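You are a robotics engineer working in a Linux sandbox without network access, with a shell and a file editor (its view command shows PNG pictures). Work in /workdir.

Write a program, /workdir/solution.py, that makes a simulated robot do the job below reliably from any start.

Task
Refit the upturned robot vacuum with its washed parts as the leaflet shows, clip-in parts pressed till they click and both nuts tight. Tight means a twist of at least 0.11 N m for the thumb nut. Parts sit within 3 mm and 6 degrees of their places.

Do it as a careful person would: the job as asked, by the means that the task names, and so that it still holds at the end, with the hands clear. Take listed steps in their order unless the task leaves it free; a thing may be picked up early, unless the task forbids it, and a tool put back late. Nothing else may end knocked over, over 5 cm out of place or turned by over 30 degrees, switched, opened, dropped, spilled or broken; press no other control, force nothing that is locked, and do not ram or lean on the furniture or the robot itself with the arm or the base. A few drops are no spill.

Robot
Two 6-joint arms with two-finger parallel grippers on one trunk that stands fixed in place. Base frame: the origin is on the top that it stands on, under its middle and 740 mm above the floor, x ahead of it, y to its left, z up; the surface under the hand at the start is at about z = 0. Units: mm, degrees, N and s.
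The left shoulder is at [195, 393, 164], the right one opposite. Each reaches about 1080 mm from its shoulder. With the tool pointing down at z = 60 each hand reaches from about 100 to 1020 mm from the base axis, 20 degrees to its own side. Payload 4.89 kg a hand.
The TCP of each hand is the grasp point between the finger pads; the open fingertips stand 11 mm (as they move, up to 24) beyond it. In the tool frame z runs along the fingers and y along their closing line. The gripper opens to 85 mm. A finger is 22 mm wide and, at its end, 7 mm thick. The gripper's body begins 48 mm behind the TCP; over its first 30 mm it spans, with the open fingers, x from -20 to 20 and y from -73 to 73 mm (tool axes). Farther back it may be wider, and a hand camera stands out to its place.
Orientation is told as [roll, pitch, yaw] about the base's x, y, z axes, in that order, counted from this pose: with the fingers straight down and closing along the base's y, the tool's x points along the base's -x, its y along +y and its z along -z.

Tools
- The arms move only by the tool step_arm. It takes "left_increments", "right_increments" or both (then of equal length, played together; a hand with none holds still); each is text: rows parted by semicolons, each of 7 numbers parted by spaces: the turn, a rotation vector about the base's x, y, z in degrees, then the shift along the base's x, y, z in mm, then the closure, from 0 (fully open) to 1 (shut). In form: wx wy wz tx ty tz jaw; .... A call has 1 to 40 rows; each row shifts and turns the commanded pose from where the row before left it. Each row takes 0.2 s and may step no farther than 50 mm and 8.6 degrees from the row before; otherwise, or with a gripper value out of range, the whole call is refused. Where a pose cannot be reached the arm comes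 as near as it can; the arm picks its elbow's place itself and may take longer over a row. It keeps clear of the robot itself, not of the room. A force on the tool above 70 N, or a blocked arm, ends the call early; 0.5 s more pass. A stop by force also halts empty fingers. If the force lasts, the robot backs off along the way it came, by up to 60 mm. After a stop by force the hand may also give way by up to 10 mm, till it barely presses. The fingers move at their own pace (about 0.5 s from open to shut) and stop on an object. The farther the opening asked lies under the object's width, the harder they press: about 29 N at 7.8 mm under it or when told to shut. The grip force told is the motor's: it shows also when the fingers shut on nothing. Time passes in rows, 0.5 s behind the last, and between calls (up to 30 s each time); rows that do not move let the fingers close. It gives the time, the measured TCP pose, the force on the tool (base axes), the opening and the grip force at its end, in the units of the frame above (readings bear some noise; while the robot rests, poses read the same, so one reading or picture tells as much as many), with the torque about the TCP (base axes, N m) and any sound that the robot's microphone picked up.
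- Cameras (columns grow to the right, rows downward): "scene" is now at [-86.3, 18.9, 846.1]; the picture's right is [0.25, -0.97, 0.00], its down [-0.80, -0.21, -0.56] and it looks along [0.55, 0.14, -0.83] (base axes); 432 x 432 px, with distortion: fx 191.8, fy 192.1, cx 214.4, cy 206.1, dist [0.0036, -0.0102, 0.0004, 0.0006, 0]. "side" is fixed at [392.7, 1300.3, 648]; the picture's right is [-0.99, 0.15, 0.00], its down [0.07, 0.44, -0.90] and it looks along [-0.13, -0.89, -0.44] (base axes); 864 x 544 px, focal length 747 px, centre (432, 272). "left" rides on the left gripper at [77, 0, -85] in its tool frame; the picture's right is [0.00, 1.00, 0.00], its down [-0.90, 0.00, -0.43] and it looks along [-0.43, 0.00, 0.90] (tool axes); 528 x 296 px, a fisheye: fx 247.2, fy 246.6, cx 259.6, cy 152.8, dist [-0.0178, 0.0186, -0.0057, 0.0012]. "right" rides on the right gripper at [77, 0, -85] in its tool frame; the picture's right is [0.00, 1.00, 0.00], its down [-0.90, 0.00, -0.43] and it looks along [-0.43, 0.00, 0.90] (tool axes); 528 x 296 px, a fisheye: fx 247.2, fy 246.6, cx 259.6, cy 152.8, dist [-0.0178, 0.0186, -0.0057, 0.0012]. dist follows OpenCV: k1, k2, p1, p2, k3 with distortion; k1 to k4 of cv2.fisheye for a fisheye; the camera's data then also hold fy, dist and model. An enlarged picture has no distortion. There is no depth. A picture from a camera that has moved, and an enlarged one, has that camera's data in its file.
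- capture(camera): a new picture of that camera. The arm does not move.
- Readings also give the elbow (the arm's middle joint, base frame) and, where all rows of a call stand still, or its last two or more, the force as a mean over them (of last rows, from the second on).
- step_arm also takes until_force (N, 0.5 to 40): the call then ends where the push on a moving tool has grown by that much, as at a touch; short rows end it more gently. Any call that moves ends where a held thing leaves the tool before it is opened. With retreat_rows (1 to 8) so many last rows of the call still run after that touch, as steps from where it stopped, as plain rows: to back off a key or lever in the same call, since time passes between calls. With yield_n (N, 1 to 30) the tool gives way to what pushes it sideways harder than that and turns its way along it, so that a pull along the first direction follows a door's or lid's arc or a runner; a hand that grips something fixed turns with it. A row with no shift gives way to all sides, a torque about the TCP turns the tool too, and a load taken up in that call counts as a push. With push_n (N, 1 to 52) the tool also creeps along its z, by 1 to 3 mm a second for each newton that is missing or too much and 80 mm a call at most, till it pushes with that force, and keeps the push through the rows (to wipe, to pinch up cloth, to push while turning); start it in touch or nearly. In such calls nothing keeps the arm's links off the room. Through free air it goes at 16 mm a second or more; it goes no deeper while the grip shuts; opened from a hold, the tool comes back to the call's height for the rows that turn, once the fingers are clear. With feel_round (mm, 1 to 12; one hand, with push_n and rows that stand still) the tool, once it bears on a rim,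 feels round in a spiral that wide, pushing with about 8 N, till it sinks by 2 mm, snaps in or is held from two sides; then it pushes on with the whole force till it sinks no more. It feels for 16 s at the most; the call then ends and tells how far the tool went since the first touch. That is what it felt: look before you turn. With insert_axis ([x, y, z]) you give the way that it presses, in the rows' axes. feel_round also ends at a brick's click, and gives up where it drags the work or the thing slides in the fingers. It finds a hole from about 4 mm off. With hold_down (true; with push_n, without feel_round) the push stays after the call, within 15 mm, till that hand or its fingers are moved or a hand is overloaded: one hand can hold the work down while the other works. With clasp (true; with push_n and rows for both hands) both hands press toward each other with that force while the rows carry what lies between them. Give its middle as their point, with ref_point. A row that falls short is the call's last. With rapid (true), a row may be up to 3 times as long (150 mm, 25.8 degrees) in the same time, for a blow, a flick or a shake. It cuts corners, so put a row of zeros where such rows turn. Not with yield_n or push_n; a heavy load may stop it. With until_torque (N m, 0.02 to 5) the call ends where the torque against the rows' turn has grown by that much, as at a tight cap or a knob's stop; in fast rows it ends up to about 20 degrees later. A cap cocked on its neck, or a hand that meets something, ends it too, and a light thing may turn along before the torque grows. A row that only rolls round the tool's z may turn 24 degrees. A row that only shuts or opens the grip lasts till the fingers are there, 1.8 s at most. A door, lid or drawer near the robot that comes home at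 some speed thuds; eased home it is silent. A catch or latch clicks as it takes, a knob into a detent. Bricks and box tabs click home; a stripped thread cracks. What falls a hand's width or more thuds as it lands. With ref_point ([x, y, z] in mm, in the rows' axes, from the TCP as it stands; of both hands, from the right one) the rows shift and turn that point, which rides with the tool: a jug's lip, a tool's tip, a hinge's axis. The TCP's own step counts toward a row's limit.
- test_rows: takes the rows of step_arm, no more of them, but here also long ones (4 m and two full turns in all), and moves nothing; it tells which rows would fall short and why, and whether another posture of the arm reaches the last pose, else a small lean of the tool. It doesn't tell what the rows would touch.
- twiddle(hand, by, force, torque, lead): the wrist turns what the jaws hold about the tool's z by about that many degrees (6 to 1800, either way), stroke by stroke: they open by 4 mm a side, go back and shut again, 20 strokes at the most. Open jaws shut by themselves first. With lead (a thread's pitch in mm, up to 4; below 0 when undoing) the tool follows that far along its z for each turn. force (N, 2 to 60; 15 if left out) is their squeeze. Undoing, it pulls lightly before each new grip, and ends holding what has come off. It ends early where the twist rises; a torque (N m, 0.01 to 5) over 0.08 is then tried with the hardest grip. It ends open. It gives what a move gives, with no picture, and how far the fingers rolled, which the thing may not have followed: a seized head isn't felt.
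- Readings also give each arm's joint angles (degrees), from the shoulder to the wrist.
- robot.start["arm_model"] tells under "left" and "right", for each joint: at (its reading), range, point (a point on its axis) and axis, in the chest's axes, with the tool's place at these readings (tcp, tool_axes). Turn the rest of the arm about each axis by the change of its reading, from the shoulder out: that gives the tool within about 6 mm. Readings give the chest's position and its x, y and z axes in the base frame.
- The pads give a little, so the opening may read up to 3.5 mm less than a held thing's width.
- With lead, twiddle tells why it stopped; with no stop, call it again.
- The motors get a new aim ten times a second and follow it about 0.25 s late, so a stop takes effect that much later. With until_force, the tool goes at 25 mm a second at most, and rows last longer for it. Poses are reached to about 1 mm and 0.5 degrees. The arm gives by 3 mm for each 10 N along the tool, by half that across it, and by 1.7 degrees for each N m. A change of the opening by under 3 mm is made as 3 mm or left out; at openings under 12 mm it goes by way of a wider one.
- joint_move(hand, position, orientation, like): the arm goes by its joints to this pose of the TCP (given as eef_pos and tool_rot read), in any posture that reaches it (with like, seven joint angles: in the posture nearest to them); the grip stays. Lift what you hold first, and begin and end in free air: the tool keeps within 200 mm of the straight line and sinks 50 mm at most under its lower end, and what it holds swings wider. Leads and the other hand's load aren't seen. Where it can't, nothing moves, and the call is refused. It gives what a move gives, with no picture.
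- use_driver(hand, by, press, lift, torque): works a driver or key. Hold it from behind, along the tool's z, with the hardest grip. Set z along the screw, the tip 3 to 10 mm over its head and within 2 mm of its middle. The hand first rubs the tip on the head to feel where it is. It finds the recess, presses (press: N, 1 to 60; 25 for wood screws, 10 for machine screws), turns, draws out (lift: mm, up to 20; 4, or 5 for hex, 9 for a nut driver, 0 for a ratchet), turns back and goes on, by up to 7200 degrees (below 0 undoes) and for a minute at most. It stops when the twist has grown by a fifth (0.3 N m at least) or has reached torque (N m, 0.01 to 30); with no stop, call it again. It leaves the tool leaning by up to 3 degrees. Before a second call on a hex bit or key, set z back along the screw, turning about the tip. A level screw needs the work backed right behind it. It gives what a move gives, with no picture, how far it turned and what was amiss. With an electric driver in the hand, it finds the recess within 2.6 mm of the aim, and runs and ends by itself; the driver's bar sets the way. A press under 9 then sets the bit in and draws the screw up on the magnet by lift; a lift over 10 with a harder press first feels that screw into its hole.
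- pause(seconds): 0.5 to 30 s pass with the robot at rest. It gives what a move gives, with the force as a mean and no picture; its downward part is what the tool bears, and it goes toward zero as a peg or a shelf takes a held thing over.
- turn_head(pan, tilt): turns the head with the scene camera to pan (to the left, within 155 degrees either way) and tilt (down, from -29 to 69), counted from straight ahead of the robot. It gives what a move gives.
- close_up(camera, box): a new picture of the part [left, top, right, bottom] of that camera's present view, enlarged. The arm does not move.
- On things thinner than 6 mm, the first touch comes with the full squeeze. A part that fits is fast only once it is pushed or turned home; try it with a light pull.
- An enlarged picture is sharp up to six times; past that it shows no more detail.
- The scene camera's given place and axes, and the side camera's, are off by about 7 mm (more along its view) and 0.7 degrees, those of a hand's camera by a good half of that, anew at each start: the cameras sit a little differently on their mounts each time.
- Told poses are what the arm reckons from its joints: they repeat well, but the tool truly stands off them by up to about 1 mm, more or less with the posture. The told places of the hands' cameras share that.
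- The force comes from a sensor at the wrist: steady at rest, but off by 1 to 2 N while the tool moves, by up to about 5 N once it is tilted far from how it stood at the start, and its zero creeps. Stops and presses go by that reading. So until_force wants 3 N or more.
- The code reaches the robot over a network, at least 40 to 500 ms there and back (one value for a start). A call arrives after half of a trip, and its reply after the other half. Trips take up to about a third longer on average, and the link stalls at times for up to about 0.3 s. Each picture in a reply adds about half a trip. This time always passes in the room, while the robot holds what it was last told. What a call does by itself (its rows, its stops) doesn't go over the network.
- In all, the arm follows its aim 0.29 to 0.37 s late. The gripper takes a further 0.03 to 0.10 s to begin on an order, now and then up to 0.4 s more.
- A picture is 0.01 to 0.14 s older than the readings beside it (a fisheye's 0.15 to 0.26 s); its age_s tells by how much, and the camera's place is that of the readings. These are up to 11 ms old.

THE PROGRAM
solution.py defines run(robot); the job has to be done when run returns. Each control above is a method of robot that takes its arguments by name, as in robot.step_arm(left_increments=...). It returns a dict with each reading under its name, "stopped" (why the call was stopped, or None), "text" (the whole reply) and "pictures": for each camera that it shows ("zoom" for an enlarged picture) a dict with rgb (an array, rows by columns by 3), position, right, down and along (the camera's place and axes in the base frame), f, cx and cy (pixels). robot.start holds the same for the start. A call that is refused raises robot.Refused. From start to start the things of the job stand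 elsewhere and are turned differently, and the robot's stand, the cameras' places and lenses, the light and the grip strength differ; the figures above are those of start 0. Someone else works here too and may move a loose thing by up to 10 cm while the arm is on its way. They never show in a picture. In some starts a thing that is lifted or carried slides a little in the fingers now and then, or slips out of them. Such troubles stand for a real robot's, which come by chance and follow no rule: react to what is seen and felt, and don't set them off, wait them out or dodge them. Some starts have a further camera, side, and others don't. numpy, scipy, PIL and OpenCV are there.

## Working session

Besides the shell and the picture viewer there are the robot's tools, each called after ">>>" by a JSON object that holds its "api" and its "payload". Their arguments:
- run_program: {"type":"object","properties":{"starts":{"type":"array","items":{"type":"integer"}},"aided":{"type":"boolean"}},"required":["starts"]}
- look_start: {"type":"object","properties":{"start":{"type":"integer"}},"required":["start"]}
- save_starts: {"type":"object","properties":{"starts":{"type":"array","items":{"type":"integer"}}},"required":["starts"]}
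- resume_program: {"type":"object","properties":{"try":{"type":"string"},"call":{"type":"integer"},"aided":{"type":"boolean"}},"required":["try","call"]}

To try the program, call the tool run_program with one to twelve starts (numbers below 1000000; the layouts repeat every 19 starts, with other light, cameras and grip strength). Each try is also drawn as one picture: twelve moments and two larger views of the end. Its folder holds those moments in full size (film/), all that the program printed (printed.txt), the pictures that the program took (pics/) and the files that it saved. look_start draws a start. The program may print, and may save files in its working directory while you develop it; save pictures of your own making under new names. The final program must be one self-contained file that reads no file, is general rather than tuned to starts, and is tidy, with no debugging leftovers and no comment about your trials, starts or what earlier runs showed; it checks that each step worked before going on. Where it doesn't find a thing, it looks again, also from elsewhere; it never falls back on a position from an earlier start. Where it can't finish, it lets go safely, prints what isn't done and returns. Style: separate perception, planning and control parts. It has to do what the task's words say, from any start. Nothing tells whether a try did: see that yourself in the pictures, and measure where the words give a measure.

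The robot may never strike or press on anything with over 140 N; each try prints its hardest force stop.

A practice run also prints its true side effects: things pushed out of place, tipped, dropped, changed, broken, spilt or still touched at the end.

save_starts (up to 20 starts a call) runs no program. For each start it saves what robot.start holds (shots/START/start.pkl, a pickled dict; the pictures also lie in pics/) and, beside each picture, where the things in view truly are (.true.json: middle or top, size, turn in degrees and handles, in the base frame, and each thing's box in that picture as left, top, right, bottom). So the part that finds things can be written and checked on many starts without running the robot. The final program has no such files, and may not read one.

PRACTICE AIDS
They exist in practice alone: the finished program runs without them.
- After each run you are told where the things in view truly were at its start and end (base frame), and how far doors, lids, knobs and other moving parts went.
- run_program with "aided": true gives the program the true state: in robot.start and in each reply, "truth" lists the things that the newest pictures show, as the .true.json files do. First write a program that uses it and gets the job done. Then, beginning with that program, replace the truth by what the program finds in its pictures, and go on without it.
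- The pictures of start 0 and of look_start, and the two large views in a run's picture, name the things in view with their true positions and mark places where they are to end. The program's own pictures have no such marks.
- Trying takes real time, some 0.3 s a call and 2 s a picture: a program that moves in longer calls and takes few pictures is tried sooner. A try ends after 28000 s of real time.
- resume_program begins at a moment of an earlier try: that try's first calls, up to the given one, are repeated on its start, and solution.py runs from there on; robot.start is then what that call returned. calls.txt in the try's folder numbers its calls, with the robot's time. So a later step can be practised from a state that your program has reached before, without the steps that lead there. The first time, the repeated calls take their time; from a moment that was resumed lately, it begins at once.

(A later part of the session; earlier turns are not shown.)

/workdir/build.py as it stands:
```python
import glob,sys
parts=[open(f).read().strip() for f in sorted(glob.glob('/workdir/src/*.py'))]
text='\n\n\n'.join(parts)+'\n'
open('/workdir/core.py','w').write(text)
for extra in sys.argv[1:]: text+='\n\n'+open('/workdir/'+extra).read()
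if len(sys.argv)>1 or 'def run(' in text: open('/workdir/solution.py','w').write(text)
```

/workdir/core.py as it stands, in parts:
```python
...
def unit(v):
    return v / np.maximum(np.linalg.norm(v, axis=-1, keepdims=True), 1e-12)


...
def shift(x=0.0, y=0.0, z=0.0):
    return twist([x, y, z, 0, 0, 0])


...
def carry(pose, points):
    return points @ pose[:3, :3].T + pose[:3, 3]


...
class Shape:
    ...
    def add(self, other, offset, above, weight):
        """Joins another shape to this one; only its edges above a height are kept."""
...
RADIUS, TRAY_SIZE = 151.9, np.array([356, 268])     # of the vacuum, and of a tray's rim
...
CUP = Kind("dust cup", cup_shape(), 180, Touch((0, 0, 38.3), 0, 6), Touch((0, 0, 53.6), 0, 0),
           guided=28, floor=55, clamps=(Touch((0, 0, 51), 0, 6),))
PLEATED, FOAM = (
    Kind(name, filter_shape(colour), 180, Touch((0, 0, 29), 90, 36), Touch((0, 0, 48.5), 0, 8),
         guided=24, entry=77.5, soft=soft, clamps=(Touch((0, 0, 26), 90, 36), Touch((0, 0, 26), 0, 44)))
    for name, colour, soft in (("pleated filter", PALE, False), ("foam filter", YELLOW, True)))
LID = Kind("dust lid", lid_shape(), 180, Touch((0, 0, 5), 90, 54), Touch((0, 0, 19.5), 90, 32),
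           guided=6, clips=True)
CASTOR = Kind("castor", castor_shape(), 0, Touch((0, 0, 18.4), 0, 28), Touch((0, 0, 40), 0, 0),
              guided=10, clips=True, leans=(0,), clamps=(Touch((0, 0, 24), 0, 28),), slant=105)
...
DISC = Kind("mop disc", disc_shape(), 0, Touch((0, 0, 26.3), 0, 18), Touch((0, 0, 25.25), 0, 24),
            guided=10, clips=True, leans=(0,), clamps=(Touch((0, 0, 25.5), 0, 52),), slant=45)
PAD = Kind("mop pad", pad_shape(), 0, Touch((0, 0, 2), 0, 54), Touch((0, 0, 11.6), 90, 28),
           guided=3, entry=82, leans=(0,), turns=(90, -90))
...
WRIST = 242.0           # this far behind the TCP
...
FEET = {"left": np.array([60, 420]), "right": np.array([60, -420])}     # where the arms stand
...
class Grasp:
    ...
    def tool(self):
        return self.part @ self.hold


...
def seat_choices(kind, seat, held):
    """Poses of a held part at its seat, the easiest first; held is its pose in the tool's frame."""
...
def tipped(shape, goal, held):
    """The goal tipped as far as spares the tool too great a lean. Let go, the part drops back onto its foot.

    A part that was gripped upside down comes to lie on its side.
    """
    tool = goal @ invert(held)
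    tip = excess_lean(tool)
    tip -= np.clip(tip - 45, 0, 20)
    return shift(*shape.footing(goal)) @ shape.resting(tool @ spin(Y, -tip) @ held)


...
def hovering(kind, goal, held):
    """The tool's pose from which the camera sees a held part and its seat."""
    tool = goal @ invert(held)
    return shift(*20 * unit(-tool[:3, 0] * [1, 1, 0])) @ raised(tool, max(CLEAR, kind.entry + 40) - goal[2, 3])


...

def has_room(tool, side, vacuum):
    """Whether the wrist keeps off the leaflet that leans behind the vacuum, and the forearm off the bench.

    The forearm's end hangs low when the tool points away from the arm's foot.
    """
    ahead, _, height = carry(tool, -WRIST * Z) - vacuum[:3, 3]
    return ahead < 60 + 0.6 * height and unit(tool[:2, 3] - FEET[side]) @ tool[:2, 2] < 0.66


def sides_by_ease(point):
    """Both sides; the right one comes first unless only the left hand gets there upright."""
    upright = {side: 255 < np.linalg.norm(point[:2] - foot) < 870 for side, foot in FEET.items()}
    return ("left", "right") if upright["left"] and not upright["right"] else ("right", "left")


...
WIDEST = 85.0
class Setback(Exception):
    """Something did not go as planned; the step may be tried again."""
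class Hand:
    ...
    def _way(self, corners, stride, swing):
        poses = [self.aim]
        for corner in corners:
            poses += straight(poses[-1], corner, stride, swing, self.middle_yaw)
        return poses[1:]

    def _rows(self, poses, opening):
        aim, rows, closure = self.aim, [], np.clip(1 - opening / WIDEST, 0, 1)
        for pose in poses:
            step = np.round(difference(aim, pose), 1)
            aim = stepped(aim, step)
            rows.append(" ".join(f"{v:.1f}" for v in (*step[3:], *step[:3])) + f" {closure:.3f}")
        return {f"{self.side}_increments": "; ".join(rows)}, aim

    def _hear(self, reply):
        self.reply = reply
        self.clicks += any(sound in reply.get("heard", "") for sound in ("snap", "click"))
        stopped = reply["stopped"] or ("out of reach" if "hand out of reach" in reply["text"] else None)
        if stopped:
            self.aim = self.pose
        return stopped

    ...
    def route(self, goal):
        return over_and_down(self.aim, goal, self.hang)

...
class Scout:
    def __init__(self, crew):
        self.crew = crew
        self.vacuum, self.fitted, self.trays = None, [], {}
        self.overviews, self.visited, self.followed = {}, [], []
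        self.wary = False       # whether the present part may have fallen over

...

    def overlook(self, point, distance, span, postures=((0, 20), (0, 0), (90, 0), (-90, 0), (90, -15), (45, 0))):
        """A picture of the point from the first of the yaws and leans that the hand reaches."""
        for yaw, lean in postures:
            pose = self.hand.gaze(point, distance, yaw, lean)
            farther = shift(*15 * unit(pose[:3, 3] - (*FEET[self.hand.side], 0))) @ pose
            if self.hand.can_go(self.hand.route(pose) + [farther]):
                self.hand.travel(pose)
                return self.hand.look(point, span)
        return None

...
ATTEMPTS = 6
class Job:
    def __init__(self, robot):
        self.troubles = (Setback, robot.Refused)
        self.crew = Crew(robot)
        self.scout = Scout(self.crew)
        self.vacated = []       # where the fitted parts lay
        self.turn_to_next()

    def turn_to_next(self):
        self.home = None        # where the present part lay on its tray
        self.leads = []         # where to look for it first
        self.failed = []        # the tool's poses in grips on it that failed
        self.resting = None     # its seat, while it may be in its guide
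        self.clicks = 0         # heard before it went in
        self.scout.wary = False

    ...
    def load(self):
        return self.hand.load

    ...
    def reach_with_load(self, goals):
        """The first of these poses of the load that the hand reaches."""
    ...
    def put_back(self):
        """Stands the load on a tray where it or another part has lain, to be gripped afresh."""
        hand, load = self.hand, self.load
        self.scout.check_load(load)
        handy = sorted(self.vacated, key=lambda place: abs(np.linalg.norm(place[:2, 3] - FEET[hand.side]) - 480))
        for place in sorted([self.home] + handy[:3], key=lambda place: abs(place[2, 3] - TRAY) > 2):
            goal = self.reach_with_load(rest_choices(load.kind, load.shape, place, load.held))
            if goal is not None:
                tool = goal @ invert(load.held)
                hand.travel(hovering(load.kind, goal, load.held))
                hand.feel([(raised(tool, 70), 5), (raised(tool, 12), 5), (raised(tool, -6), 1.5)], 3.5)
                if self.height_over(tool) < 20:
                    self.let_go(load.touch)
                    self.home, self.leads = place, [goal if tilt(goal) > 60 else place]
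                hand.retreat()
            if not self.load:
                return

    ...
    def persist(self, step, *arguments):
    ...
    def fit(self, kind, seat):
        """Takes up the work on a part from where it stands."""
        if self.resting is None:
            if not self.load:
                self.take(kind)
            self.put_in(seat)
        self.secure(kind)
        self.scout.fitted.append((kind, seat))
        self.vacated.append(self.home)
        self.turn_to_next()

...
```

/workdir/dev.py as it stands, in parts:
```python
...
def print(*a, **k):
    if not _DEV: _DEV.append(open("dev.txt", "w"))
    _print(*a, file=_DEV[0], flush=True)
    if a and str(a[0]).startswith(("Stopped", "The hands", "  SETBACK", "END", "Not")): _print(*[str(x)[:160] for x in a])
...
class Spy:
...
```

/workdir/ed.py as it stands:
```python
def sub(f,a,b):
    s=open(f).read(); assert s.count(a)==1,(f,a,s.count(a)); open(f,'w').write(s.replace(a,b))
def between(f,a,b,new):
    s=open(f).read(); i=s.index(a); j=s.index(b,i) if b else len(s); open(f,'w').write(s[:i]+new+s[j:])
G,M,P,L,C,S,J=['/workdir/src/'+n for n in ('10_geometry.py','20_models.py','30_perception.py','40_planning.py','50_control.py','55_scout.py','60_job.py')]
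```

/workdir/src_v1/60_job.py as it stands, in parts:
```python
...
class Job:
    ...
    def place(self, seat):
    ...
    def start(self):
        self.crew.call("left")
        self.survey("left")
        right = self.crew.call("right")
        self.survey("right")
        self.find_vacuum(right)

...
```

View /workdir/m.png

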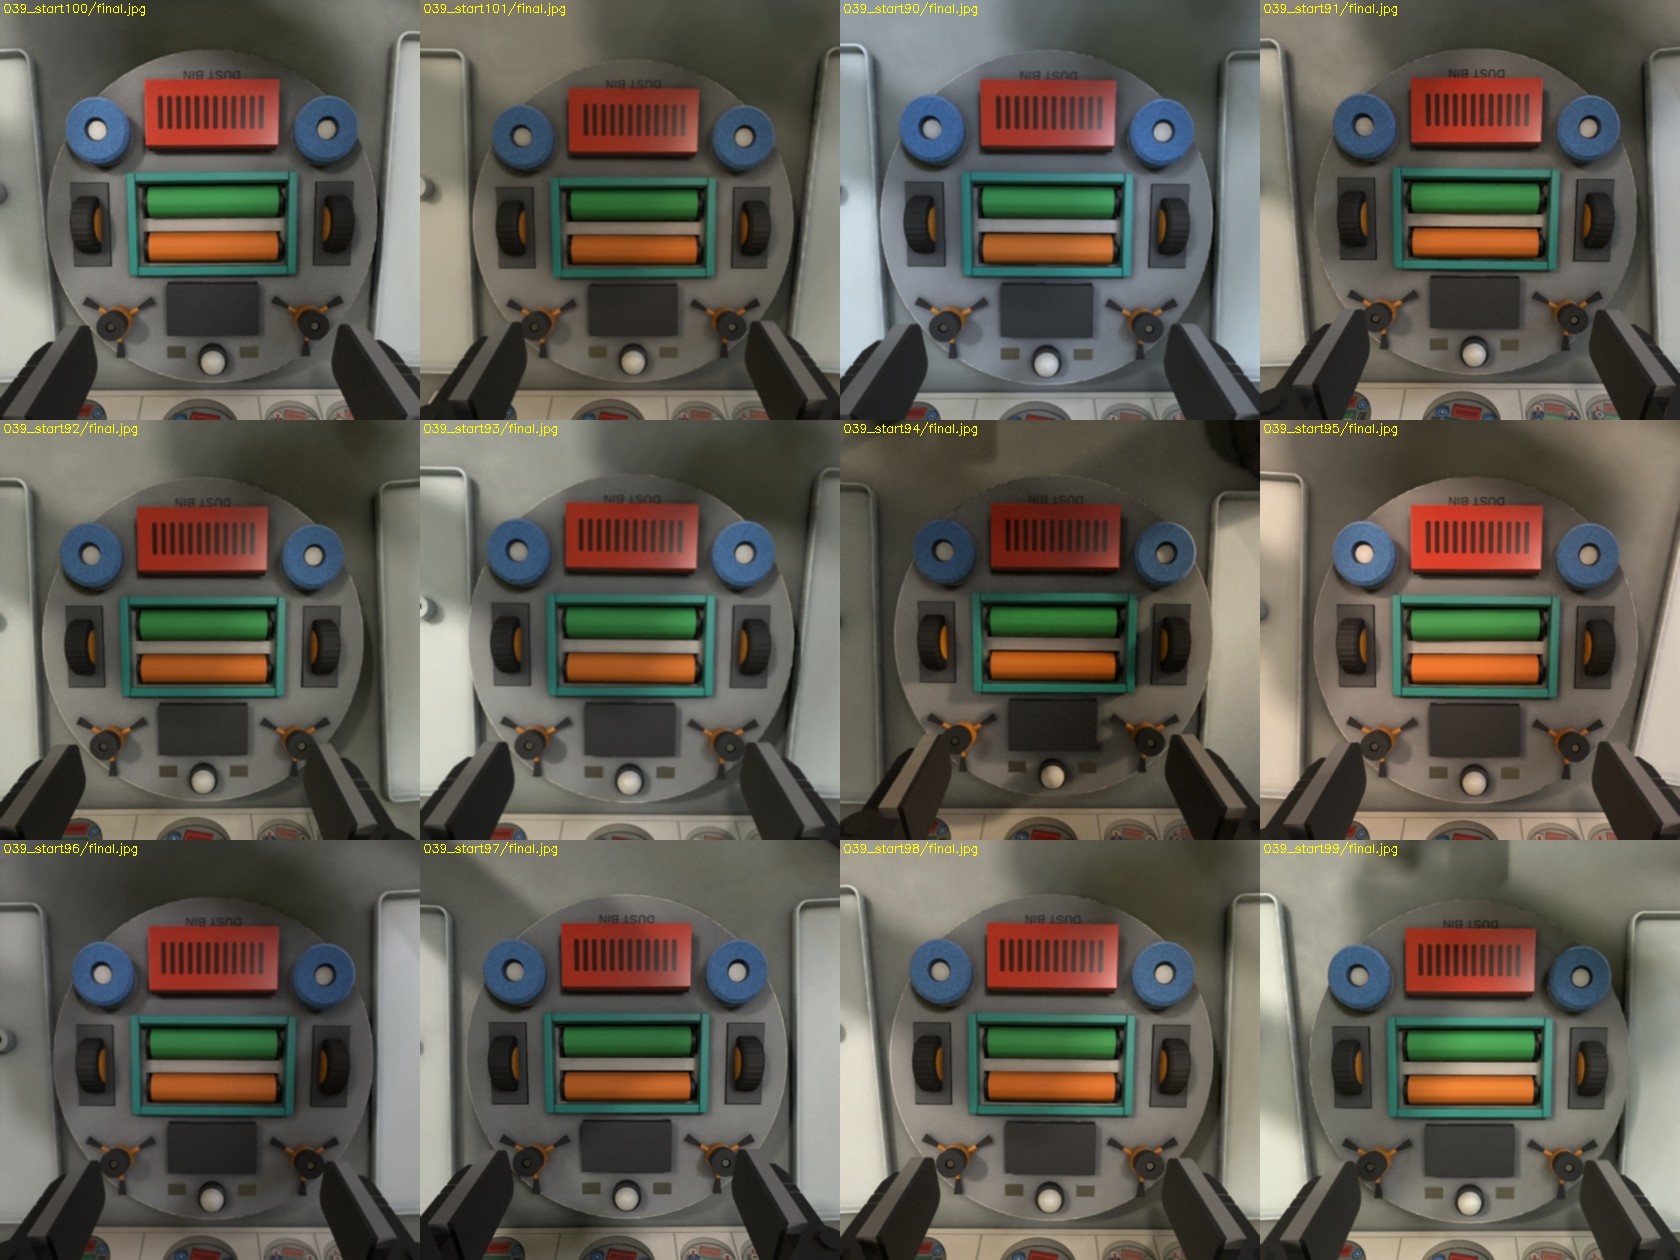

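```bash
cd /workdir && python3 - <<'E'
from ed import *
sub(S,"        self.vacuum, self.fitted, self.trays = None, [], {}\n","        self.vacuum, self.trays = None, {}\n        self.fitted, self.vacated = [], []      # the parts with their seats, and where they lay before\n")
sub(S,'''    def overlook(self''','''    def note_fitted(self, kind, seat, home):
        """The overviews still show the part where it lay, so it is masked in them."""
        self.fitted.append((kind, seat))
        self.vacated.append(home)
        for view in self.overviews.values():
            view.blockers.append((kind.shape, home))

    def overlook(self''')
sub(J,"        self.vacated = []       # where the fitted parts lay\n","")
sub(J,"        self.scout.fitted.append((kind, seat))\n        self.vacated.append(self.home)\n","        self.scout.note_fitted(kind, seat, self.home)\n")
sub(J,"        handy = sorted(self.vacated, key=lambda place: abs(np.linalg.norm(place[:2, 3] - FEET[hand.side]) - 480))\n","        handy = sorted(self.scout.vacated, key=lambda place: remoteness(place, hand.side))\n")
sub(L,'''def sides_by_ease(point):''','''def remoteness(place, side):
    """How far the place is from the middle of that arm's reach."""
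    return abs(np.linalg.norm(place[:2, 3] - FEET[side]) - 480)


def sides_by_ease(point):''')
between(L,'def has_room','def remoteness','''def has_room(tool, side, vacuum):
    """Whether the wrist keeps off the vacuum and the leaflet that leans behind it, and the forearm off the bench.

    The forearm's end hangs low when the tool points away from the arm's foot.
    """
    ahead, aside, height = carry(tool, -WRIST * Z) - vacuum[:3, 3]
    return (ahead < 60 + 0.6 * height and (height > 140 or np.hypot(ahead, aside) > RADIUS + 90)
            and unit(tool[:2, 3] - FEET[side]) @ tool[:2, 2] < 0.66)


''')
sub(L,"    A part that was gripped upside down comes to lie on its side.\n","    For a part that was gripped upside down the tool leans farther, the more so if the part is wide.\n")
sub(L,"np.clip(tip - 45, 0, 20)","np.clip(tip - 45, 0, 35 if shape.radius > 20 else 20)")
E
cat > run_drop3.py <<'E'
_rng = [None]; _dropped = []
_line_up = Job.line_up
def _dropping(s, seat):
    hand = s.hand
    if seat + (s.load.kind.name,) not in _dropped and s.load.kind in DROP:
        _dropped.append(seat + (s.load.kind.name,))
        rng = _rng[0]; load = s.load
        goal = s.reach_with_load(seat_choices(load.kind, s.scout.vacuum @ shift(*seat), load.held))
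        way = hand._way(hand.route(hovering(load.kind, goal, load.held)), 35, 8)
        k = int(rng.integers(2, min(8, len(way))))
        print("  INJECT", load.kind.name, "row", k, "of", len(way), "#%d" % SPY[0].count)
        rows, aim = hand._rows(way[:k + 2], hand.opening)
        key = list(rows)[0]; r = rows[key].split("; ")
        wide = np.clip(1 - (hand.width + 8) / WIDEST, 0, 1)
        r = r[:k - 1] + [x[:-5] + "%.3f" % wide for x in r[k - 1:]]
        hand.aim = aim; hand._hear(hand.robot.step_arm(**{key: "; ".join(r)}))
        hand.opening = hand.width
        raise Setback(f"the {load.kind.name} slipped out of the fingers")
    return _line_up(s, seat)
Job.line_up = _dropping
DROP = [CASTOR, DISC, PAD]
LEAFLET = [(k, s) for k, s in LEAFLET if k in (CUP, PLEATED, FOAM, LID, CASTOR, DISC, PAD)]
def run(robot):
    spy = Spy(robot); job = Job(spy); _rng[0] = np.random.default_rng(int(abs(robot.start["right_eef_pos"][0]) * 10))
    job.persist(job.begin)
    global ATTEMPTS; ATTEMPTS = 4
    failed = set()
    for kind, seat in LEAFLET:
        if seat[:2] in failed and kind is PAD: continue
        try: job.persist(job.fit, kind, seat)
        except Setback as e:
            print("Not fitted", kind.name, e); failed.add(seat[:2])
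            try: job.persist(job.withdraw)
            except Setback: pass
            job.turn_to_next()
    job.persist(job.withdraw)
E
python3 build.py dev.py hooks.py run_drop3.py
```

```text
(no output)
```

>>> {"api": "run_program", "payload": {"starts": [1,3,7,12,4,18]}}

```text
start 1: the program ran to its end; ended at 1197 s after 677 calls; force stops 0; side effects: none; picture: runs/040_start1/film.png
truly, at the start (base frame, mm): robot vacuum middle [360.0, 100.0, 46.0], turned -90.0 degrees; battery pack middle [262.0, 489.0, 28.0], turned -87.0 degrees; orange roller middle [381.0, 460.0, 18.0], turned -87.0 degrees; green roller middle [326.0, 457.0, 18.0], turned -87.0 degrees; side brush middle [484.0, 339.0, 11.0], turned -87.0 degrees; side brush middle [399.0, 335.0, 11.0], turned -87.0 degrees; dust cup middle [503.0, -156.0, 31.0], turned -90.0 degrees; foam filter middle [423.0, -132.0, 29.0], turned -90.0 degrees; pleated filter middle [424.0, -217.0, 29.0], turned -90.0 degrees; mop pad middle [246.0, -173.0, 10.0], turned -90.0 degrees; mop pad middle [247.0, -263.0, 10.0], turned -90.0 degrees; battery cover middle [205.0, 482.0, 12.0], turned -87.0 degrees; drive module middle [234.0, 393.0, 30.0], turned -87.0 degrees; drive module middle [237.0, 327.0, 30.0], turned -87.0 degrees; castor middle [334.0, -217.0, 24.0], turned -90.0 degrees; roller guard middle [464.0, 463.0, 11.0], turned -87.0 degrees
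truly, at the end (base frame, mm): robot vacuum middle [360.0, 99.0, 46.0], turned -90.0 degrees; battery pack middle [262.0, 489.0, 28.0], turned -87.0 degrees; orange roller middle [381.0, 460.0, 18.0], turned -87.0 degrees; green roller middle [326.0, 457.0, 18.0], turned -87.0 degrees; side brush middle [484.0, 339.0, 11.0], turned -87.0 degrees; side brush middle [399.0, 335.0, 11.0], turned -87.0 degrees; dust cup middle [266.0, 99.0, 51.0], turned -90.0 degrees; foam filter middle [266.0, 125.0, 53.0], turned -90.0 degrees; pleated filter middle [266.0, 74.0, 53.0], turned 90.0 degrees; mop pad middle [281.0, 2.0, 81.0], turned -90.0 degrees; mop pad middle [281.0, 196.0, 81.0], turned 131.0 degrees; battery cover middle [205.0, 482.0, 12.0], turned -87.0 degrees; drive module middle [234.0, 393.0, 30.0], turned -87.0 degrees; drive module middle [237.0, 327.0, 30.0], turned -87.0 degrees; castor middle [237.0, -209.0, 18.0], turned 1.0 degrees; roller guard middle [464.0, 463.0, 11.0], turned -87.0 degrees
  SETBACK in put_in #122: the castor slipped out of the fingers
  SETBACK in line_up #138: the right hand does not reach the seat of the castor
  SETBACK in take #173: the castor could not be gripped
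  SETBACK in take #198: the castor could not be gripped
Not fitted castor the castor could not be gripped
END fitted 4 t=410
  SETBACK in put_in #221: the mop disc slipped out of the fingers
  SETBACK in put_in #261: the mop disc slipped out of the fingers
  SETBACK in put_in #337: the mop pad slipped out of the fingers
  SETBACK in put_in #408: the mop pad slipped out of the fingers
  SETBACK in put_in #529: the mop pad does not go in
  SETBACK in put_in #642: the mop pad does not go in
  SETBACK in put_in #668: the mop pad does not go in
Not fitted mop pad the mop pad does not go in
END fitted 7 t=1192

start 3: the program ran to its end; ended at 929 s after 441 calls; force stops 0; side effects: none; picture: runs/040_start3/film.png
truly, at the start (base frame, mm): robot vacuum middle [360.0, 0.0, 46.0], turned -90.0 degrees; battery pack middle [269.0, 398.0, 28.0], turned -89.0 degrees; orange roller middle [387.0, 365.0, 18.0], turned -89.0 degrees; green roller middle [332.0, 364.0, 18.0], turned -89.0 degrees; side brush middle [487.0, 243.0, 11.0], turned -89.0 degrees; side brush middle [402.0, 241.0, 11.0], turned -89.0 degrees; dust cup middle [487.0, -263.0, 31.0], turned -87.0 degrees; foam filter middle [406.0, -243.0, 29.0], turned -87.0 degrees; pleated filter middle [410.0, -328.0, 29.0], turned -87.0 degrees; mop pad middle [231.0, -292.0, 10.0], turned -87.0 degrees; mop pad middle [236.0, -382.0, 10.0], turned -87.0 degrees; battery cover middle [211.0, 391.0, 12.0], turned -89.0 degrees; drive module middle [238.0, 302.0, 30.0], turned -89.0 degrees; drive module middle [240.0, 236.0, 30.0], turned -89.0 degrees; castor middle [321.0, -333.0, 24.0], turned -87.0 degrees; roller guard middle [470.0, 367.0, 11.0], turned -89.0 degrees
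truly, at the end (base frame, mm): robot vacuum middle [360.0, 0.0, 46.0], turned -90.0 degrees; battery pack middle [269.0, 398.0, 28.0], turned -89.0 degrees; orange roller middle [387.0, 365.0, 18.0], turned -89.0 degrees; green roller middle [332.0, 364.0, 18.0], turned -89.0 degrees; side brush middle [487.0, 243.0, 11.0], turned -89.0 degrees; side brush middle [402.0, 241.0, 11.0], turned -89.0 degrees; dust cup middle [267.0, 1.0, 51.0], turned -90.0 degrees; foam filter middle [385.0, -195.0, 39.0], turned -58.0 degrees; pleated filter middle [267.0, -25.0, 53.0], turned 90.0 degrees; mop pad middle [281.0, -98.0, 81.0], turned 5.0 degrees; mop pad middle [282.0, 97.0, 81.0], turned -175.0 degrees; battery cover middle [211.0, 391.0, 12.0], turned -89.0 degrees; drive module middle [238.0, 302.0, 30.0], turned -89.0 degrees; drive module middle [240.0, 236.0, 30.0], turned -89.0 degrees; castor middle [487.0, 0.0, 70.0], turned -81.0 degrees; roller guard middle [470.0, 367.0, 11.0], turned -89.0 degrees
  SETBACK in feel #80: the foam filter slipped out of the fingers
  SETBACK in line_up #93: the foam filter slipped out of the fingers
  SETBACK in take #131: the foam filter could not be gripped
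  SETBACK in line_up #147: the right hand does not reach the seat of the foam filter
Not fitted foam filter the right hand does not reach the seat of the foam filter
  SETBACK in put_in #197: the castor slipped out of the fingers
  SETBACK in put_in #241: the mop disc slipped out of the fingers
  SETBACK in put_in #284: the mop disc slipped out of the fingers
  SETBACK in put_in #345: the mop pad slipped out of the fingers
  SETBACK in put_in #389: the mop pad slipped out of the fingers
END fitted 8 t=924

start 7: the program ran to its end; ended at 1593 s after 930 calls; force stops 0; side effects: none; picture: runs/040_start7/film.png
truly, at the start (base frame, mm): robot vacuum middle [360.0, 100.0, 46.0], turned -90.0 degrees; battery pack middle [288.0, 485.0, 28.0], turned -90.0 degrees; orange roller middle [405.0, 450.0, 18.0], turned -90.0 degrees; green roller middle [350.0, 450.0, 18.0], turned -90.0 degrees; side brush middle [503.0, 325.0, 11.0], turned -90.0 degrees; side brush middle [418.0, 325.0, 11.0], turned -90.0 degrees; dust cup middle [498.0, -168.0, 31.0], turned -90.0 degrees; foam filter middle [418.0, -144.0, 29.0], turned -90.0 degrees; pleated filter middle [418.0, -229.0, 29.0], turned -90.0 degrees; mop pad middle [241.0, -185.0, 10.0], turned -90.0 degrees; mop pad middle [242.0, -275.0, 10.0], turned -90.0 degrees; battery cover middle [230.0, 480.0, 12.0], turned -90.0 degrees; drive module middle [255.0, 390.0, 30.0], turned -90.0 degrees; drive module middle [255.0, 324.0, 30.0], turned -90.0 degrees; castor middle [328.0, -229.0, 24.0], turned -90.0 degrees; roller guard middle [488.0, 450.0, 11.0], turned -90.0 degrees
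truly, at the end (base frame, mm): robot vacuum middle [360.0, 100.0, 46.0], turned -90.0 degrees; battery pack middle [288.0, 485.0, 28.0], turned -90.0 degrees; orange roller middle [405.0, 450.0, 18.0], turned -90.0 degrees; green roller middle [350.0, 450.0, 18.0], turned -90.0 degrees; side brush middle [503.0, 325.0, 11.0], turned -90.0 degrees; side brush middle [418.0, 325.0, 11.0], turned -90.0 degrees; dust cup middle [266.0, 100.0, 51.0], turned -90.0 degrees; foam filter middle [267.0, 127.0, 53.0], turned -89.0 degrees; pleated filter middle [266.0, 74.0, 53.0], turned 89.0 degrees; mop pad middle [281.0, 3.0, 81.0], turned -180.0 degrees; mop pad middle [242.0, -275.0, 10.0], turned -90.0 degrees; battery cover middle [230.0, 480.0, 12.0], turned -90.0 degrees; drive module middle [255.0, 390.0, 30.0], turned -90.0 degrees; drive module middle [255.0, 324.0, 30.0], turned -90.0 degrees; castor middle [487.0, 100.0, 70.0], turned -89.0 degrees; roller guard middle [488.0, 450.0, 11.0], turned -90.0 degrees
  SETBACK in put_in #127: the castor slipped out of the fingers
  SETBACK in put_in #173: the mop disc slipped out of the fingers
  SETBACK in take #221: the mop disc could not be gripped
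  SETBACK in take #580: the mop disc could not be gripped
  SETBACK in rough_place #697: the mop disc is not to be seen
  SETBACK in take #824: no hand reaches the mop disc
  SETBACK in rough_place #876: the mop disc is not to be seen
Not fitted mop disc the mop disc is not to be seen
END fitted 6 t=1514
  SETBACK in put_in #899: the mop pad slipped out of the fingers
END fitted 7 t=1587

start 12: the program ran to its end; ended at 759 s after 395 calls; force stops 0; side effects: none; picture: runs/040_start12/film.png
truly, at the start (base frame, mm): robot vacuum middle [360.0, 100.0, 46.0], turned -90.0 degrees; battery pack middle [253.0, 495.0, 28.0], turned -85.0 degrees; orange roller middle [373.0, 470.0, 18.0], turned -85.0 degrees; green roller middle [318.0, 465.0, 18.0], turned -85.0 degrees; side brush middle [480.0, 353.0, 11.0], turned -85.0 degrees; side brush middle [395.0, 346.0, 11.0], turned -85.0 degrees; dust cup middle [505.0, -150.0, 31.0], turned -90.0 degrees; foam filter middle [425.0, -125.0, 29.0], turned -90.0 degrees; pleated filter middle [425.0, -210.0, 29.0], turned -90.0 degrees; mop pad middle [248.0, -165.0, 10.0], turned -90.0 degrees; mop pad middle [248.0, -255.0, 10.0], turned -90.0 degrees; battery cover middle [196.0, 486.0, 12.0], turned -85.0 degrees; drive module middle [228.0, 398.0, 30.0], turned -85.0 degrees; drive module middle [233.0, 332.0, 30.0], turned -85.0 degrees; castor middle [335.0, -210.0, 24.0], turned -90.0 degrees; roller guard middle [455.0, 476.0, 11.0], turned -85.0 degrees
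truly, at the end (base frame, mm): robot vacuum middle [360.0, 100.0, 46.0], turned -90.0 degrees; battery pack middle [253.0, 495.0, 28.0], turned -85.0 degrees; orange roller middle [373.0, 470.0, 18.0], turned -85.0 degrees; green roller middle [318.0, 465.0, 18.0], turned -85.0 degrees; side brush middle [480.0, 353.0, 11.0], turned -85.0 degrees; side brush middle [395.0, 346.0, 11.0], turned -85.0 degrees; dust cup middle [266.0, 100.0, 51.0], turned -90.0 degrees; foam filter middle [266.0, 126.0, 53.0], turned -89.0 degrees; pleated filter middle [266.0, 74.0, 53.0], turned -90.0 degrees; mop pad middle [281.0, 3.0, 81.0], turned 4.0 degrees; mop pad middle [281.0, 197.0, 81.0], turned 7.0 degrees; battery cover middle [196.0, 486.0, 12.0], turned -85.0 degrees; drive module middle [228.0, 398.0, 30.0], turned -85.0 degrees; drive module middle [233.0, 332.0, 30.0], turned -85.0 degrees; castor middle [487.0, 100.0, 70.0], turned -1.0 degrees; roller guard middle [455.0, 476.0, 11.0], turned -85.0 degrees
  SETBACK in put_in #131: the castor slipped out of the fingers
  SETBACK in put_in #181: the mop disc slipped out of the fingers
  SETBACK in put_in #243: the mop disc slipped out of the fingers
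  SETBACK in put_in #284: the mop pad slipped out of the fingers
  SETBACK in put_in #356: the mop pad slipped out of the fingers
END fitted 9 t=754

start 4: the program ran to its end; ended at 939 s after 449 calls; force stops 0; side effects: none; picture: runs/040_start4/film.png
truly, at the start (base frame, mm): robot vacuum middle [310.0, 50.0, 46.0], turned -90.0 degrees; battery pack middle [238.0, 435.0, 28.0], turned -90.0 degrees; orange roller middle [355.0, 400.0, 18.0], turned -90.0 degrees; green roller middle [300.0, 400.0, 18.0], turned -90.0 degrees; side brush middle [453.0, 275.0, 11.0], turned -90.0 degrees; side brush middle [368.0, 275.0, 11.0], turned -90.0 degrees; dust cup middle [441.0, -213.0, 31.0], turned -87.0 degrees; foam filter middle [359.0, -192.0, 29.0], turned -87.0 degrees; pleated filter middle [364.0, -277.0, 29.0], turned -87.0 degrees; mop pad middle [185.0, -243.0, 10.0], turned -87.0 degrees; mop pad middle [190.0, -333.0, 10.0], turned -87.0 degrees; battery cover middle [180.0, 430.0, 12.0], turned -90.0 degrees; drive module middle [205.0, 340.0, 30.0], turned -90.0 degrees; drive module middle [205.0, 274.0, 30.0], turned -90.0 degrees; castor middle [275.0, -283.0, 24.0], turned -87.0 degrees; roller guard middle [438.0, 400.0, 11.0], turned -90.0 degrees
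truly, at the end (base frame, mm): robot vacuum middle [310.0, 49.0, 46.0], turned -90.0 degrees; battery pack middle [238.0, 435.0, 28.0], turned -90.0 degrees; orange roller middle [355.0, 400.0, 18.0], turned -90.0 degrees; green roller middle [300.0, 400.0, 18.0], turned -90.0 degrees; side brush middle [453.0, 275.0, 11.0], turned -90.0 degrees; side brush middle [368.0, 275.0, 11.0], turned -90.0 degrees; dust cup middle [216.0, 49.0, 51.0], turned -89.0 degrees; foam filter middle [216.0, 76.0, 53.0], turned 90.0 degrees; pleated filter middle [216.0, 23.0, 53.0], turned 91.0 degrees; mop pad middle [232.0, -48.0, 81.0], turned -86.0 degrees; mop pad middle [231.0, 145.0, 81.0], turned -168.0 degrees; battery cover middle [180.0, 430.0, 12.0], turned -90.0 degrees; drive module middle [205.0, 340.0, 30.0], turned -90.0 degrees; drive module middle [205.0, 274.0, 30.0], turned -90.0 degrees; castor middle [437.0, 50.0, 70.0], turned -82.0 degrees; roller guard middle [438.0, 400.0, 11.0], turned -90.0 degrees
  SETBACK in line_up #118: the dust lid slipped out of the fingers
  SETBACK in line_up #134: the dust lid slipped out of the fingers
  SETBACK in put_in #196: the castor slipped out of the fingers
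  SETBACK in put_in #241: the mop disc slipped out of the fingers
  SETBACK in put_in #284: the mop disc slipped out of the fingers
  SETBACK in put_in #357: the mop pad slipped out of the fingers
  SETBACK in put_in #417: the mop pad slipped out of the fingers
END fitted 9 t=935

start 18: the program ran to its end; ended at 965 s after 622 calls; force stops 0; side effects: none; picture: runs/040_start18/film.png
truly, at the start (base frame, mm): robot vacuum middle [306.0, 150.0, 46.0], turned -90.0 degrees; battery pack middle [238.0, 535.0, 28.0], turned -90.0 degrees; orange roller middle [355.0, 500.0, 18.0], turned -90.0 degrees; green roller middle [300.0, 500.0, 18.0], turned -90.0 degrees; side brush middle [453.0, 375.0, 11.0], turned -90.0 degrees; side brush middle [368.0, 375.0, 11.0], turned -90.0 degrees; dust cup middle [446.0, -129.0, 31.0], turned -92.0 degrees; foam filter middle [367.0, -102.0, 29.0], turned -92.0 degrees; pleated filter middle [365.0, -187.0, 29.0], turned -92.0 degrees; mop pad middle [189.0, -137.0, 10.0], turned -92.0 degrees; mop pad middle [186.0, -227.0, 10.0], turned -92.0 degrees; battery cover middle [180.0, 530.0, 12.0], turned -90.0 degrees; drive module middle [205.0, 440.0, 30.0], turned -90.0 degrees; drive module middle [205.0, 374.0, 30.0], turned -90.0 degrees; castor middle [275.0, -184.0, 24.0], turned -92.0 degrees; roller guard middle [438.0, 500.0, 11.0], turned -90.0 degrees
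truly, at the end (base frame, mm): robot vacuum middle [305.0, 149.0, 46.0], turned -90.0 degrees; battery pack middle [238.0, 535.0, 28.0], turned -90.0 degrees; orange roller middle [355.0, 500.0, 18.0], turned -90.0 degrees; green roller middle [300.0, 500.0, 18.0], turned -90.0 degrees; side brush middle [453.0, 375.0, 11.0], turned -90.0 degrees; side brush middle [368.0, 375.0, 11.0], turned -90.0 degrees; dust cup middle [212.0, 150.0, 51.0], turned -90.0 degrees; foam filter middle [211.0, 176.0, 53.0], turned -90.0 degrees; pleated filter middle [212.0, 124.0, 53.0], turned 90.0 degrees; mop pad middle [207.0, -72.0, 60.0], turned -63.0 degrees; mop pad middle [219.0, -205.0, 29.0], turned -81.0 degrees; battery cover middle [180.0, 530.0, 12.0], turned -90.0 degrees; drive module middle [205.0, 440.0, 30.0], turned -90.0 degrees; drive module middle [205.0, 374.0, 30.0], turned -90.0 degrees; castor middle [432.0, 149.0, 70.0], turned 176.0 degrees; roller guard middle [438.0, 500.0, 11.0], turned -90.0 degrees
  SETBACK in put_in #123: the castor slipped out of the fingers
  SETBACK in put_in #175: the mop disc slipped out of the fingers
  SETBACK in put_in #216: the mop disc slipped out of the fingers
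  SETBACK in put_in #263: the mop pad slipped out of the fingers
  SETBACK in line_up #282: the mop pad slipped out of the fingers
  SETBACK in rough_place #401: the mop pad is not to be seen
  SETBACK in take #499: no hand reaches the mop pad
Not fitted mop pad no hand reaches the mop pad
END fitted 7 t=778
  SETBACK in rough_place #521: the mop pad is not to be seen
  SETBACK in take #573: no hand reaches the mop pad
  SETBACK in rough_place #593: the mop pad is not to be seen
  SETBACK in rough_place #614: the mop pad is not to be seen
Not fitted mop pad the mop pad is not to be seen
END fitted 7 t=956
END fitted 7 t=962
```

```bash
cd /workdir && python3 build.py && awk '/== foam filter/{p=1} /== dust lid/{p=0} p' runs/040_start3/dev.txt | cut -c1-150 | head -90
```

```text
== foam filter (-94, 26, 27) #72 t=152
  [14] rough foam filter [ 407.5 -239.5    3.8    3.1] tilt 0.0 s1.00 n50 c0.57
  [15] spot foam filter [ 405.9 -242.1    4.4    3.2] tilt 0.1 s1.00 n80 c0.91
  grip by right yaw -87 lean 0 #76
  [16] gripped foam filter [ 406.6 -241.9    4.4 -176.8] tilt 0.1 s0.97 n42 c0.94
   width 25.2 grip 9.4 vs expected [ 0.26  0.03 -0.02  0.   -0.01  0.01]
  SETBACK in feel #80: the foam filter slipped out of the fingers
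  RECOVER [ 406.2 -242.2   76.2   93.2] t=167.2
  [17] trouble [0. 0. 0. 0.] tilt 0.0 s0.00 n0 c1.00
== foam filter (-94, 26, 27) #83 t=172
  [18] spot foam filter [ 406.4 -242.2    4.2    3.3] tilt 0.1 s1.00 n80 c0.93
  grip by right yaw -87 lean 0 #87
  [19] gripped foam filter [ 407.  -242.5    4.6    3.3] tilt 0.1 s1.00 n43 c0.94
   width 25.2 grip 9.4 vs expected [-0.16  0.09 -0.36  0.    0.01 -0.1 ]
  STOPPED #93 stopped in row 10 (right hand): the held thing left the tool; the commanded pose is now the measured one
  HEARD #93 thud
  SETBACK in line_up #93: the foam filter slipped out of the fingers
  RECOVER [ 370.9 -167.2  165.5  138.6] t=186.4
  [20] trouble [0. 0. 0. 0.] tilt 0.0 s0.00 n0 c1.00
== foam filter (-94, 26, 27) #95 t=188
  [21] spot foam filter [ 397.5 -218.8   40.2 -147.7] tilt 92.7 s0.89 n35 c0.70
  [22] spot foam filter [ 409.  -237.4   23.9  -57.6] tilt 95.6 s0.85 n68 c0.51
  [23] spot foam filter [ 399.3 -216.5   35.4 -146.2] tilt 80.8 s0.79 n63 c0.55
  [24] spot foam filter [ 411.9 -235.7   23.8  -58.3] tilt 95.4 s0.90 n72 c0.51
  [25] spot foam filter [ 397.9 -217.7   37.2 -148.4] tilt 83.3 s0.84 n67 c0.56
  [26] spot foam filter [ 385.1 -196.4   18.3  -70.7] tilt 83.9 s0.92 n57 c0.78
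  [27] spot foam filter [ 384.9 -190.2   11.4   31.4] tilt 5.0 s0.98 n49 c0.95
  [28] spot foam filter [ 398.  -217.4   39.5 -148. ] tilt 89.2 s0.95 n76 c0.53
  [29] spot foam filter [ 384.7 -196.4   18.9  -62.9] tilt 83.9 s0.85 n53 c0.94
  [30] spot foam filter [ 399.5 -217.4   43.6 -148.1] tilt 96.1 s0.85 n50 c0.94
  SETBACK in take #131: the foam filter could not be gripped
  RECOVER [ 404.3 -226.4  106.2  121.4] t=337.7
  [31] trouble [0. 0. 0. 0.] tilt 0.0 s0.00 n0 c1.00
== foam filter (-94, 26, 27) #134 t=345
  [32] spot foam filter [ 383.8 -196.    61.4 -149.1] tilt 179.4 s0.92 n47 c0.64
  [33] spot foam filter [ 384.1 -194.9   63.3   32.2] tilt 178.4 s1.00 n62 c0.88
  grip by right yaw 32 lean 27 #141
  [34] gripped foam filter [ 384.4 -195.4   63.7 -147.5] tilt 178.9 s1.00 n30 c0.25
   width 32.8 grip 6.6 vs expected [-0.13 -0.16 -0.42 -0.11  0.39 -0.08]
  PUT BACK
  [35] held foam filter [ 383.8 -195.4   83.1 -147.4] tilt 178.9 s1.00 n30 c0.23
   slide [ 0.04 -0.12 -0.04  0.01  0.01 -0.07] width 32.8 
  [36] put back [0. 0. 0. 0.] tilt 0.0 s0.00 n0 c1.00
  SETBACK in line_up #147: the right hand does not reach the seat of the foam filter
Not fitted foam filter the right hand does not reach the seat of the foam filter
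    feel 3.5 True #148 [ 0.7  0.  -0.5  0.1  0.3  0.3] [0.6, 1.0, -1.9] 32.8
```

```bash
cd /workdir && awk '/== castor/{p=1} /== mop disc/{p=0} p' runs/040_start1/dev.txt | cut -c1-130 | head -60; echo ......; awk '/== mop pad \(-79, 97/{p=1} p' runs/040_start1/dev.txt | cut -c1-130 | head -50
```

```text
== castor (127, 0, 49.6) #112 t=228
  [25] rough castor [ 328.9 -219.     4.     0. ] tilt 0.0 s0.95 n60 c0.67
  [26] spot castor [ 334.  -216.9    4.4   -0. ] tilt 0.0 s0.95 n56 c0.60
  grip by right yaw 0 lean 0 #116
  [27] gripped castor [ 333.8 -216.8    4.3  179.8] tilt 0.2 s1.00 n35 c0.31
   width 27.9 grip 43.3 vs expected [ 0.26  0.17  0.09 -0.    0.   -0.  ]
  INJECT castor row 6 of 14 #121
  HEARD #122 thud
  SETBACK in put_in #122: the castor slipped out of the fingers
  RECOVER [ 413.1  -72.5  154.  -179.8] t=245.4
  [28] trouble [0. 0. 0. 0.] tilt 0.0 s0.00 n0 c1.00
== castor (127, 0, 49.6) #125 t=249
  [29] spot castor [ 380.8 -143.4   17.7  179.8] tilt 97.2 s0.79 n32 c0.35
  [30] spot castor [ 379.8 -143.4   18.7  174.3] tilt 90.2 s1.00 n49 c0.21
  grip by right yaw 179 lean 18 #133
  [31] gripped castor [ 379.8 -143.3   18.6  178.4] tilt 90.6 s0.97 n29 c0.42
   width 27.9 grip 43.0 vs expected [ 0.15  0.04  0.23 -0.13 -0.21 -0.4 ]
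  SETBACK in line_up #138: the right hand does not reach the seat of the castor
  RECOVER [ 409.4 -144.3   54.9   -1.7] t=277.4
  [32] trouble [0. 0. 0. 0.] tilt 0.0 s0.00 n0 c1.00
  PUT BACK
  [33] held castor [ 379.1 -143.3  125.9  178.2] tilt 90.6 s0.97 n29 c0.39
   slide [-0.07 -0.09 -0.02 -0.    0.02 -0.01] width 27.9 
    feel 3.5 True #145 [ -65.   -72.4   21.   -87.     0.6 -156.5] [0.5, -0.5, 1.4] 27.9
  [34] put back [0. 0. 0. 0.] tilt 0.0 s0.00 n0 c1.00
== castor (127, 0, 49.6) #149 t=300
  [35] spot castor [ 226.1 -224.2    5.9    8.3] tilt 57.4 s0.92 n46 c0.51
  [36] spot castor [ 224.9 -224.6    7.5    2.9] tilt 58.2 s0.95 n47 c0.51
  grip by right yaw 5 lean 41 #157
    feel 5 True #158 [ 0.3  0.2  6.9  0.1 -0.2 -0.3] [1.0, -0.3, 0.9] 38.4
  GRIP FAILED #161 [ 0.   0.1 71.5 -0.2  0.1  0. ] [0.1, -0.1, -0.6] 38.4
  [37] spot castor [ 225.2 -224.6    7.6   -3. ] tilt 58.0 s0.90 n45 c0.50
  grip by right yaw 5 lean 40 #165
    feel 5 True #166 [ 0.1  0.4  6.6 -0.   0.2 -0.2] [0.0, -0.3, 1.6] 38.4
  GRIP FAILED #167 [-0.2 -0.1 71.5  0.   0.2 -0.2] [0.2, -1.0, -1.3] 38.4
  [38] spot castor [ 224.7 -224.5    8.7    7.5] tilt 59.9 s0.96 n47 c0.51
  grip by right yaw -11 lean 48 #171
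    feel 5 True #172 [ 1.7  5.2 11.7  0.2 -0.1 -0.3] [0.4, -0.3, 1.3] 38.4
  GRIP FAILED #173 [ 6.3 30.9 66.7  0.2 -0.1 -0.4] [-0.1, -1.3, -0.7] 38.4
  SETBACK in take #173: the castor could not be gripped
  RECOVER [ 264.3 -188.7   99.2  147.1] t=347.1
  [39] trouble [0. 0. 0. 0.] tilt 0.0 s0.00 n0 c1.00
== castor (127, 0, 49.6) #176 t=351
  [40] spot castor [ 225.9 -224.3    6.4    8.3] tilt 57.7 s0.93 n46 c0.53
  [41] spot castor [ 224.7 -224.5    7.4    9.1] tilt 58.5 s0.95 n48 c0.61
  grip by right yaw 22 lean 47 #184
    feel 5 True #185 [ 3.2 -5.9 16.4 -0.2 -0.2 -0. ] [0.3, -0.2, 0.9] 38.4
  GRIP FAILED #186 [ 11.6 -27.9  66.4  -0.1  -0.2  -0.1] [-0.4, -0.3, -1.0] 38.4
  [42] spot castor [ 224.4 -222.1    7.7   14.3] tilt 57.7 s0.98 n58 c0.49
  grip by right yaw -168 lean 24 #190
    feel 5 True #191 [ 0.3  1.2  6.4  0.3  0.1 -0. ] [0.6, 0.3, 1.1] 38.4
  GRIP FAILED #192 [-1.3  5.5 71.3  0.2  0.1  0. ] [0.3, -0.3, -1.0] 38.4
  [43] spot castor [ 224.8 -223.1    7.6   20.4] tilt 58.4 s0.97 n48 c0.52
  grip by right yaw -2 lean 47 #196
    feel 5 True #197 [ 0.2  8.3 16.1 -0.1 -0.1  0.2] [0.2, -1.3, 1.3] 38.4
  GRIP FAILED #198 [ 1.2 32.2 66.9 -0.2 -0.1  0.3] [0.3, -1.0, -0.9] 38.4
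  SETBACK in take #198: the castor could not be gripped
Not fitted castor the castor could not be gripped
END fitted 4 t=410
......
== mop pad (-79, 97, 74) #363 t=696
  [-] rough mop pad nothing
  survey left ((array([55.,  0.,  0.]), 370),) #363
  [85] rough mop pad [257.  479.8   4.3   0. ] tilt 0.0 s0.49 n42 c0.64
  survey right ((array([55.,  0.,  0.]), 370),) #368
  [86] rough mop pad [ 248.  -264.1    4.2   -0. ] tilt 0.0 s0.78 n93 c0.63
  mount [-1.89  3.43 -4.6  -0.11  0.09 -0.02] vacuum [359.9  99.7   0.2   0.3] strays 0.23 views 5
  [87] spot mop pad [ 247.9 -263.9    4.4   -0. ] tilt 0.0 s0.87 n101 c0.70
  grip by left yaw -0 lean 0 #396
    feel 5 True #397 [ 0.2  0.  22.5 -0.2 -0.1  0. ] [-0.2, 0.2, 0.7] 63.3
  GRIP FAILED #398 [ 0.3  0.  72.7 -0.3 -0.1  0. ] [0.2, 0.8, 0.0] 63.3
  [88] spot mop pad [ 247.9 -264.1    4.5   -0. ] tilt 0.0 s0.90 n104 c0.80
  grip by left yaw 90 lean 0 #402
  [89] gripped mop pad [ 248.4 -264.     4.7   89.8] tilt 0.2 s0.77 n65 c0.74
   width 54.0 grip 43.5 vs expected [-0.18 -0.3  -0.12 -0.02 -0.    0.  ]
  INJECT mop pad row 6 of 26 #407
  SETBACK in put_in #408: the mop pad slipped out of the fingers
  RECOVER [ 255.9 -168.4  136.9 -129.4] t=787.0
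  [90] trouble [0. 0. 0. 0.] tilt 0.0 s0.00 n0 c1.00
== mop pad (-79, 97, 74) #411 t=791
  [91] MISSED mop pad [ 294.1 -261.5   20.7    3.9] tilt 26.7 s0.58 n59 c0.82
  [92] MISSED mop pad [ 287.5 -225.6   16.7  -59.6] tilt 34.5 s0.76 n53 c0.75
  [-] rough mop pad nothing
  survey left ((array([55.,  0.,  0.]), 370),) #422
  [94] rough mop pad [252.9 499.8   4.3   0. ] tilt 0.0 s0.58 n34 c0.62
  survey right ((array([55.,  0.,  0.]), 370),) #427
  [95] rough mop pad [ 300.9 -250.4    4.2   -0. ] tilt 0.0 s0.74 n86 c0.66
  [96] spot mop pad [ 303.2 -249.8    6.3 -141.8] tilt 7.3 s0.83 n90 c0.79
  grip by right yaw 0 lean 7 #435
  [97] gripped mop pad [ 302.9 -249.3    6.3 -179.9] tilt 7.1 s0.77 n65 c0.41
   width 53.1 grip 43.1 vs expected [ 0.21  0.56 -0.07  0.58 -0.07  0.  ]
  [98] held mop pad [279.5 176.3 121.6  90.3] tilt 0.1 s0.72 n62 c0.34
   slide [ 0.06 -0.8  -0.05  0.    0.   -0.01] width 53.1 
  [99] anchor [359.8  99.2   0.5   0.2] tilt 0.0 s0.99 n201 c0.80
    feel 6 True #447 [ 0.6 -0.5  5.6  0.   0.1  0.2] [-0.1, -0.4, 0.7] 53.1
  lower -> False
  [100] held mop pad [280.2 175.3 121.4  90.4] tilt 0.1 s0.74 n63 c0.35
   slide [ 0.07 -0.61 -0.02  0.01  0.   -0.01] width 53.1 
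  [101] anchor [359.9  99.4   0.3   0.2] tilt 0.0 s1.00 n201 c0.80
    feel 6 True #456 [-0.1  0.2 10.8  0.   0.1  0.2] [-0.5, -0.8, 0.6] 53.1
  lower -> False
  [102] held mop pad [280.4 176.  121.7  90.4] tilt 0.1 s0.72 n61 c0.35
   slide [ 0.11 -0.63 -0.04  0.01 -0.01 -0.01] width 53.1 
  [103] anchor [360.1  99.4   0.5   0.2] tilt 0.0 s0.99 n200 c0.80
    feel 6 True #465 [ 0.2 -0.3 10.8  0.   0.1  0.2] [0.1, -1.6, 0.6] 53.1
  lower -> False
  [104] held mop pad [280.3 176.  121.4  90.4] tilt 0.1 s0.72 n62 c0.35
   slide [ 0.09 -0.43 -0.07  0.   -0.02 -0.01] width 53.1 
  [105] anchor [360.1  99.5   0.6   0.2] tilt 0.0 s0.99 n201 c0.80
    feel 6 True #474 [0.6 0.  5.6 0.  0.1 0.2] [-0.2, 0.2, 0.7] 53.1
```

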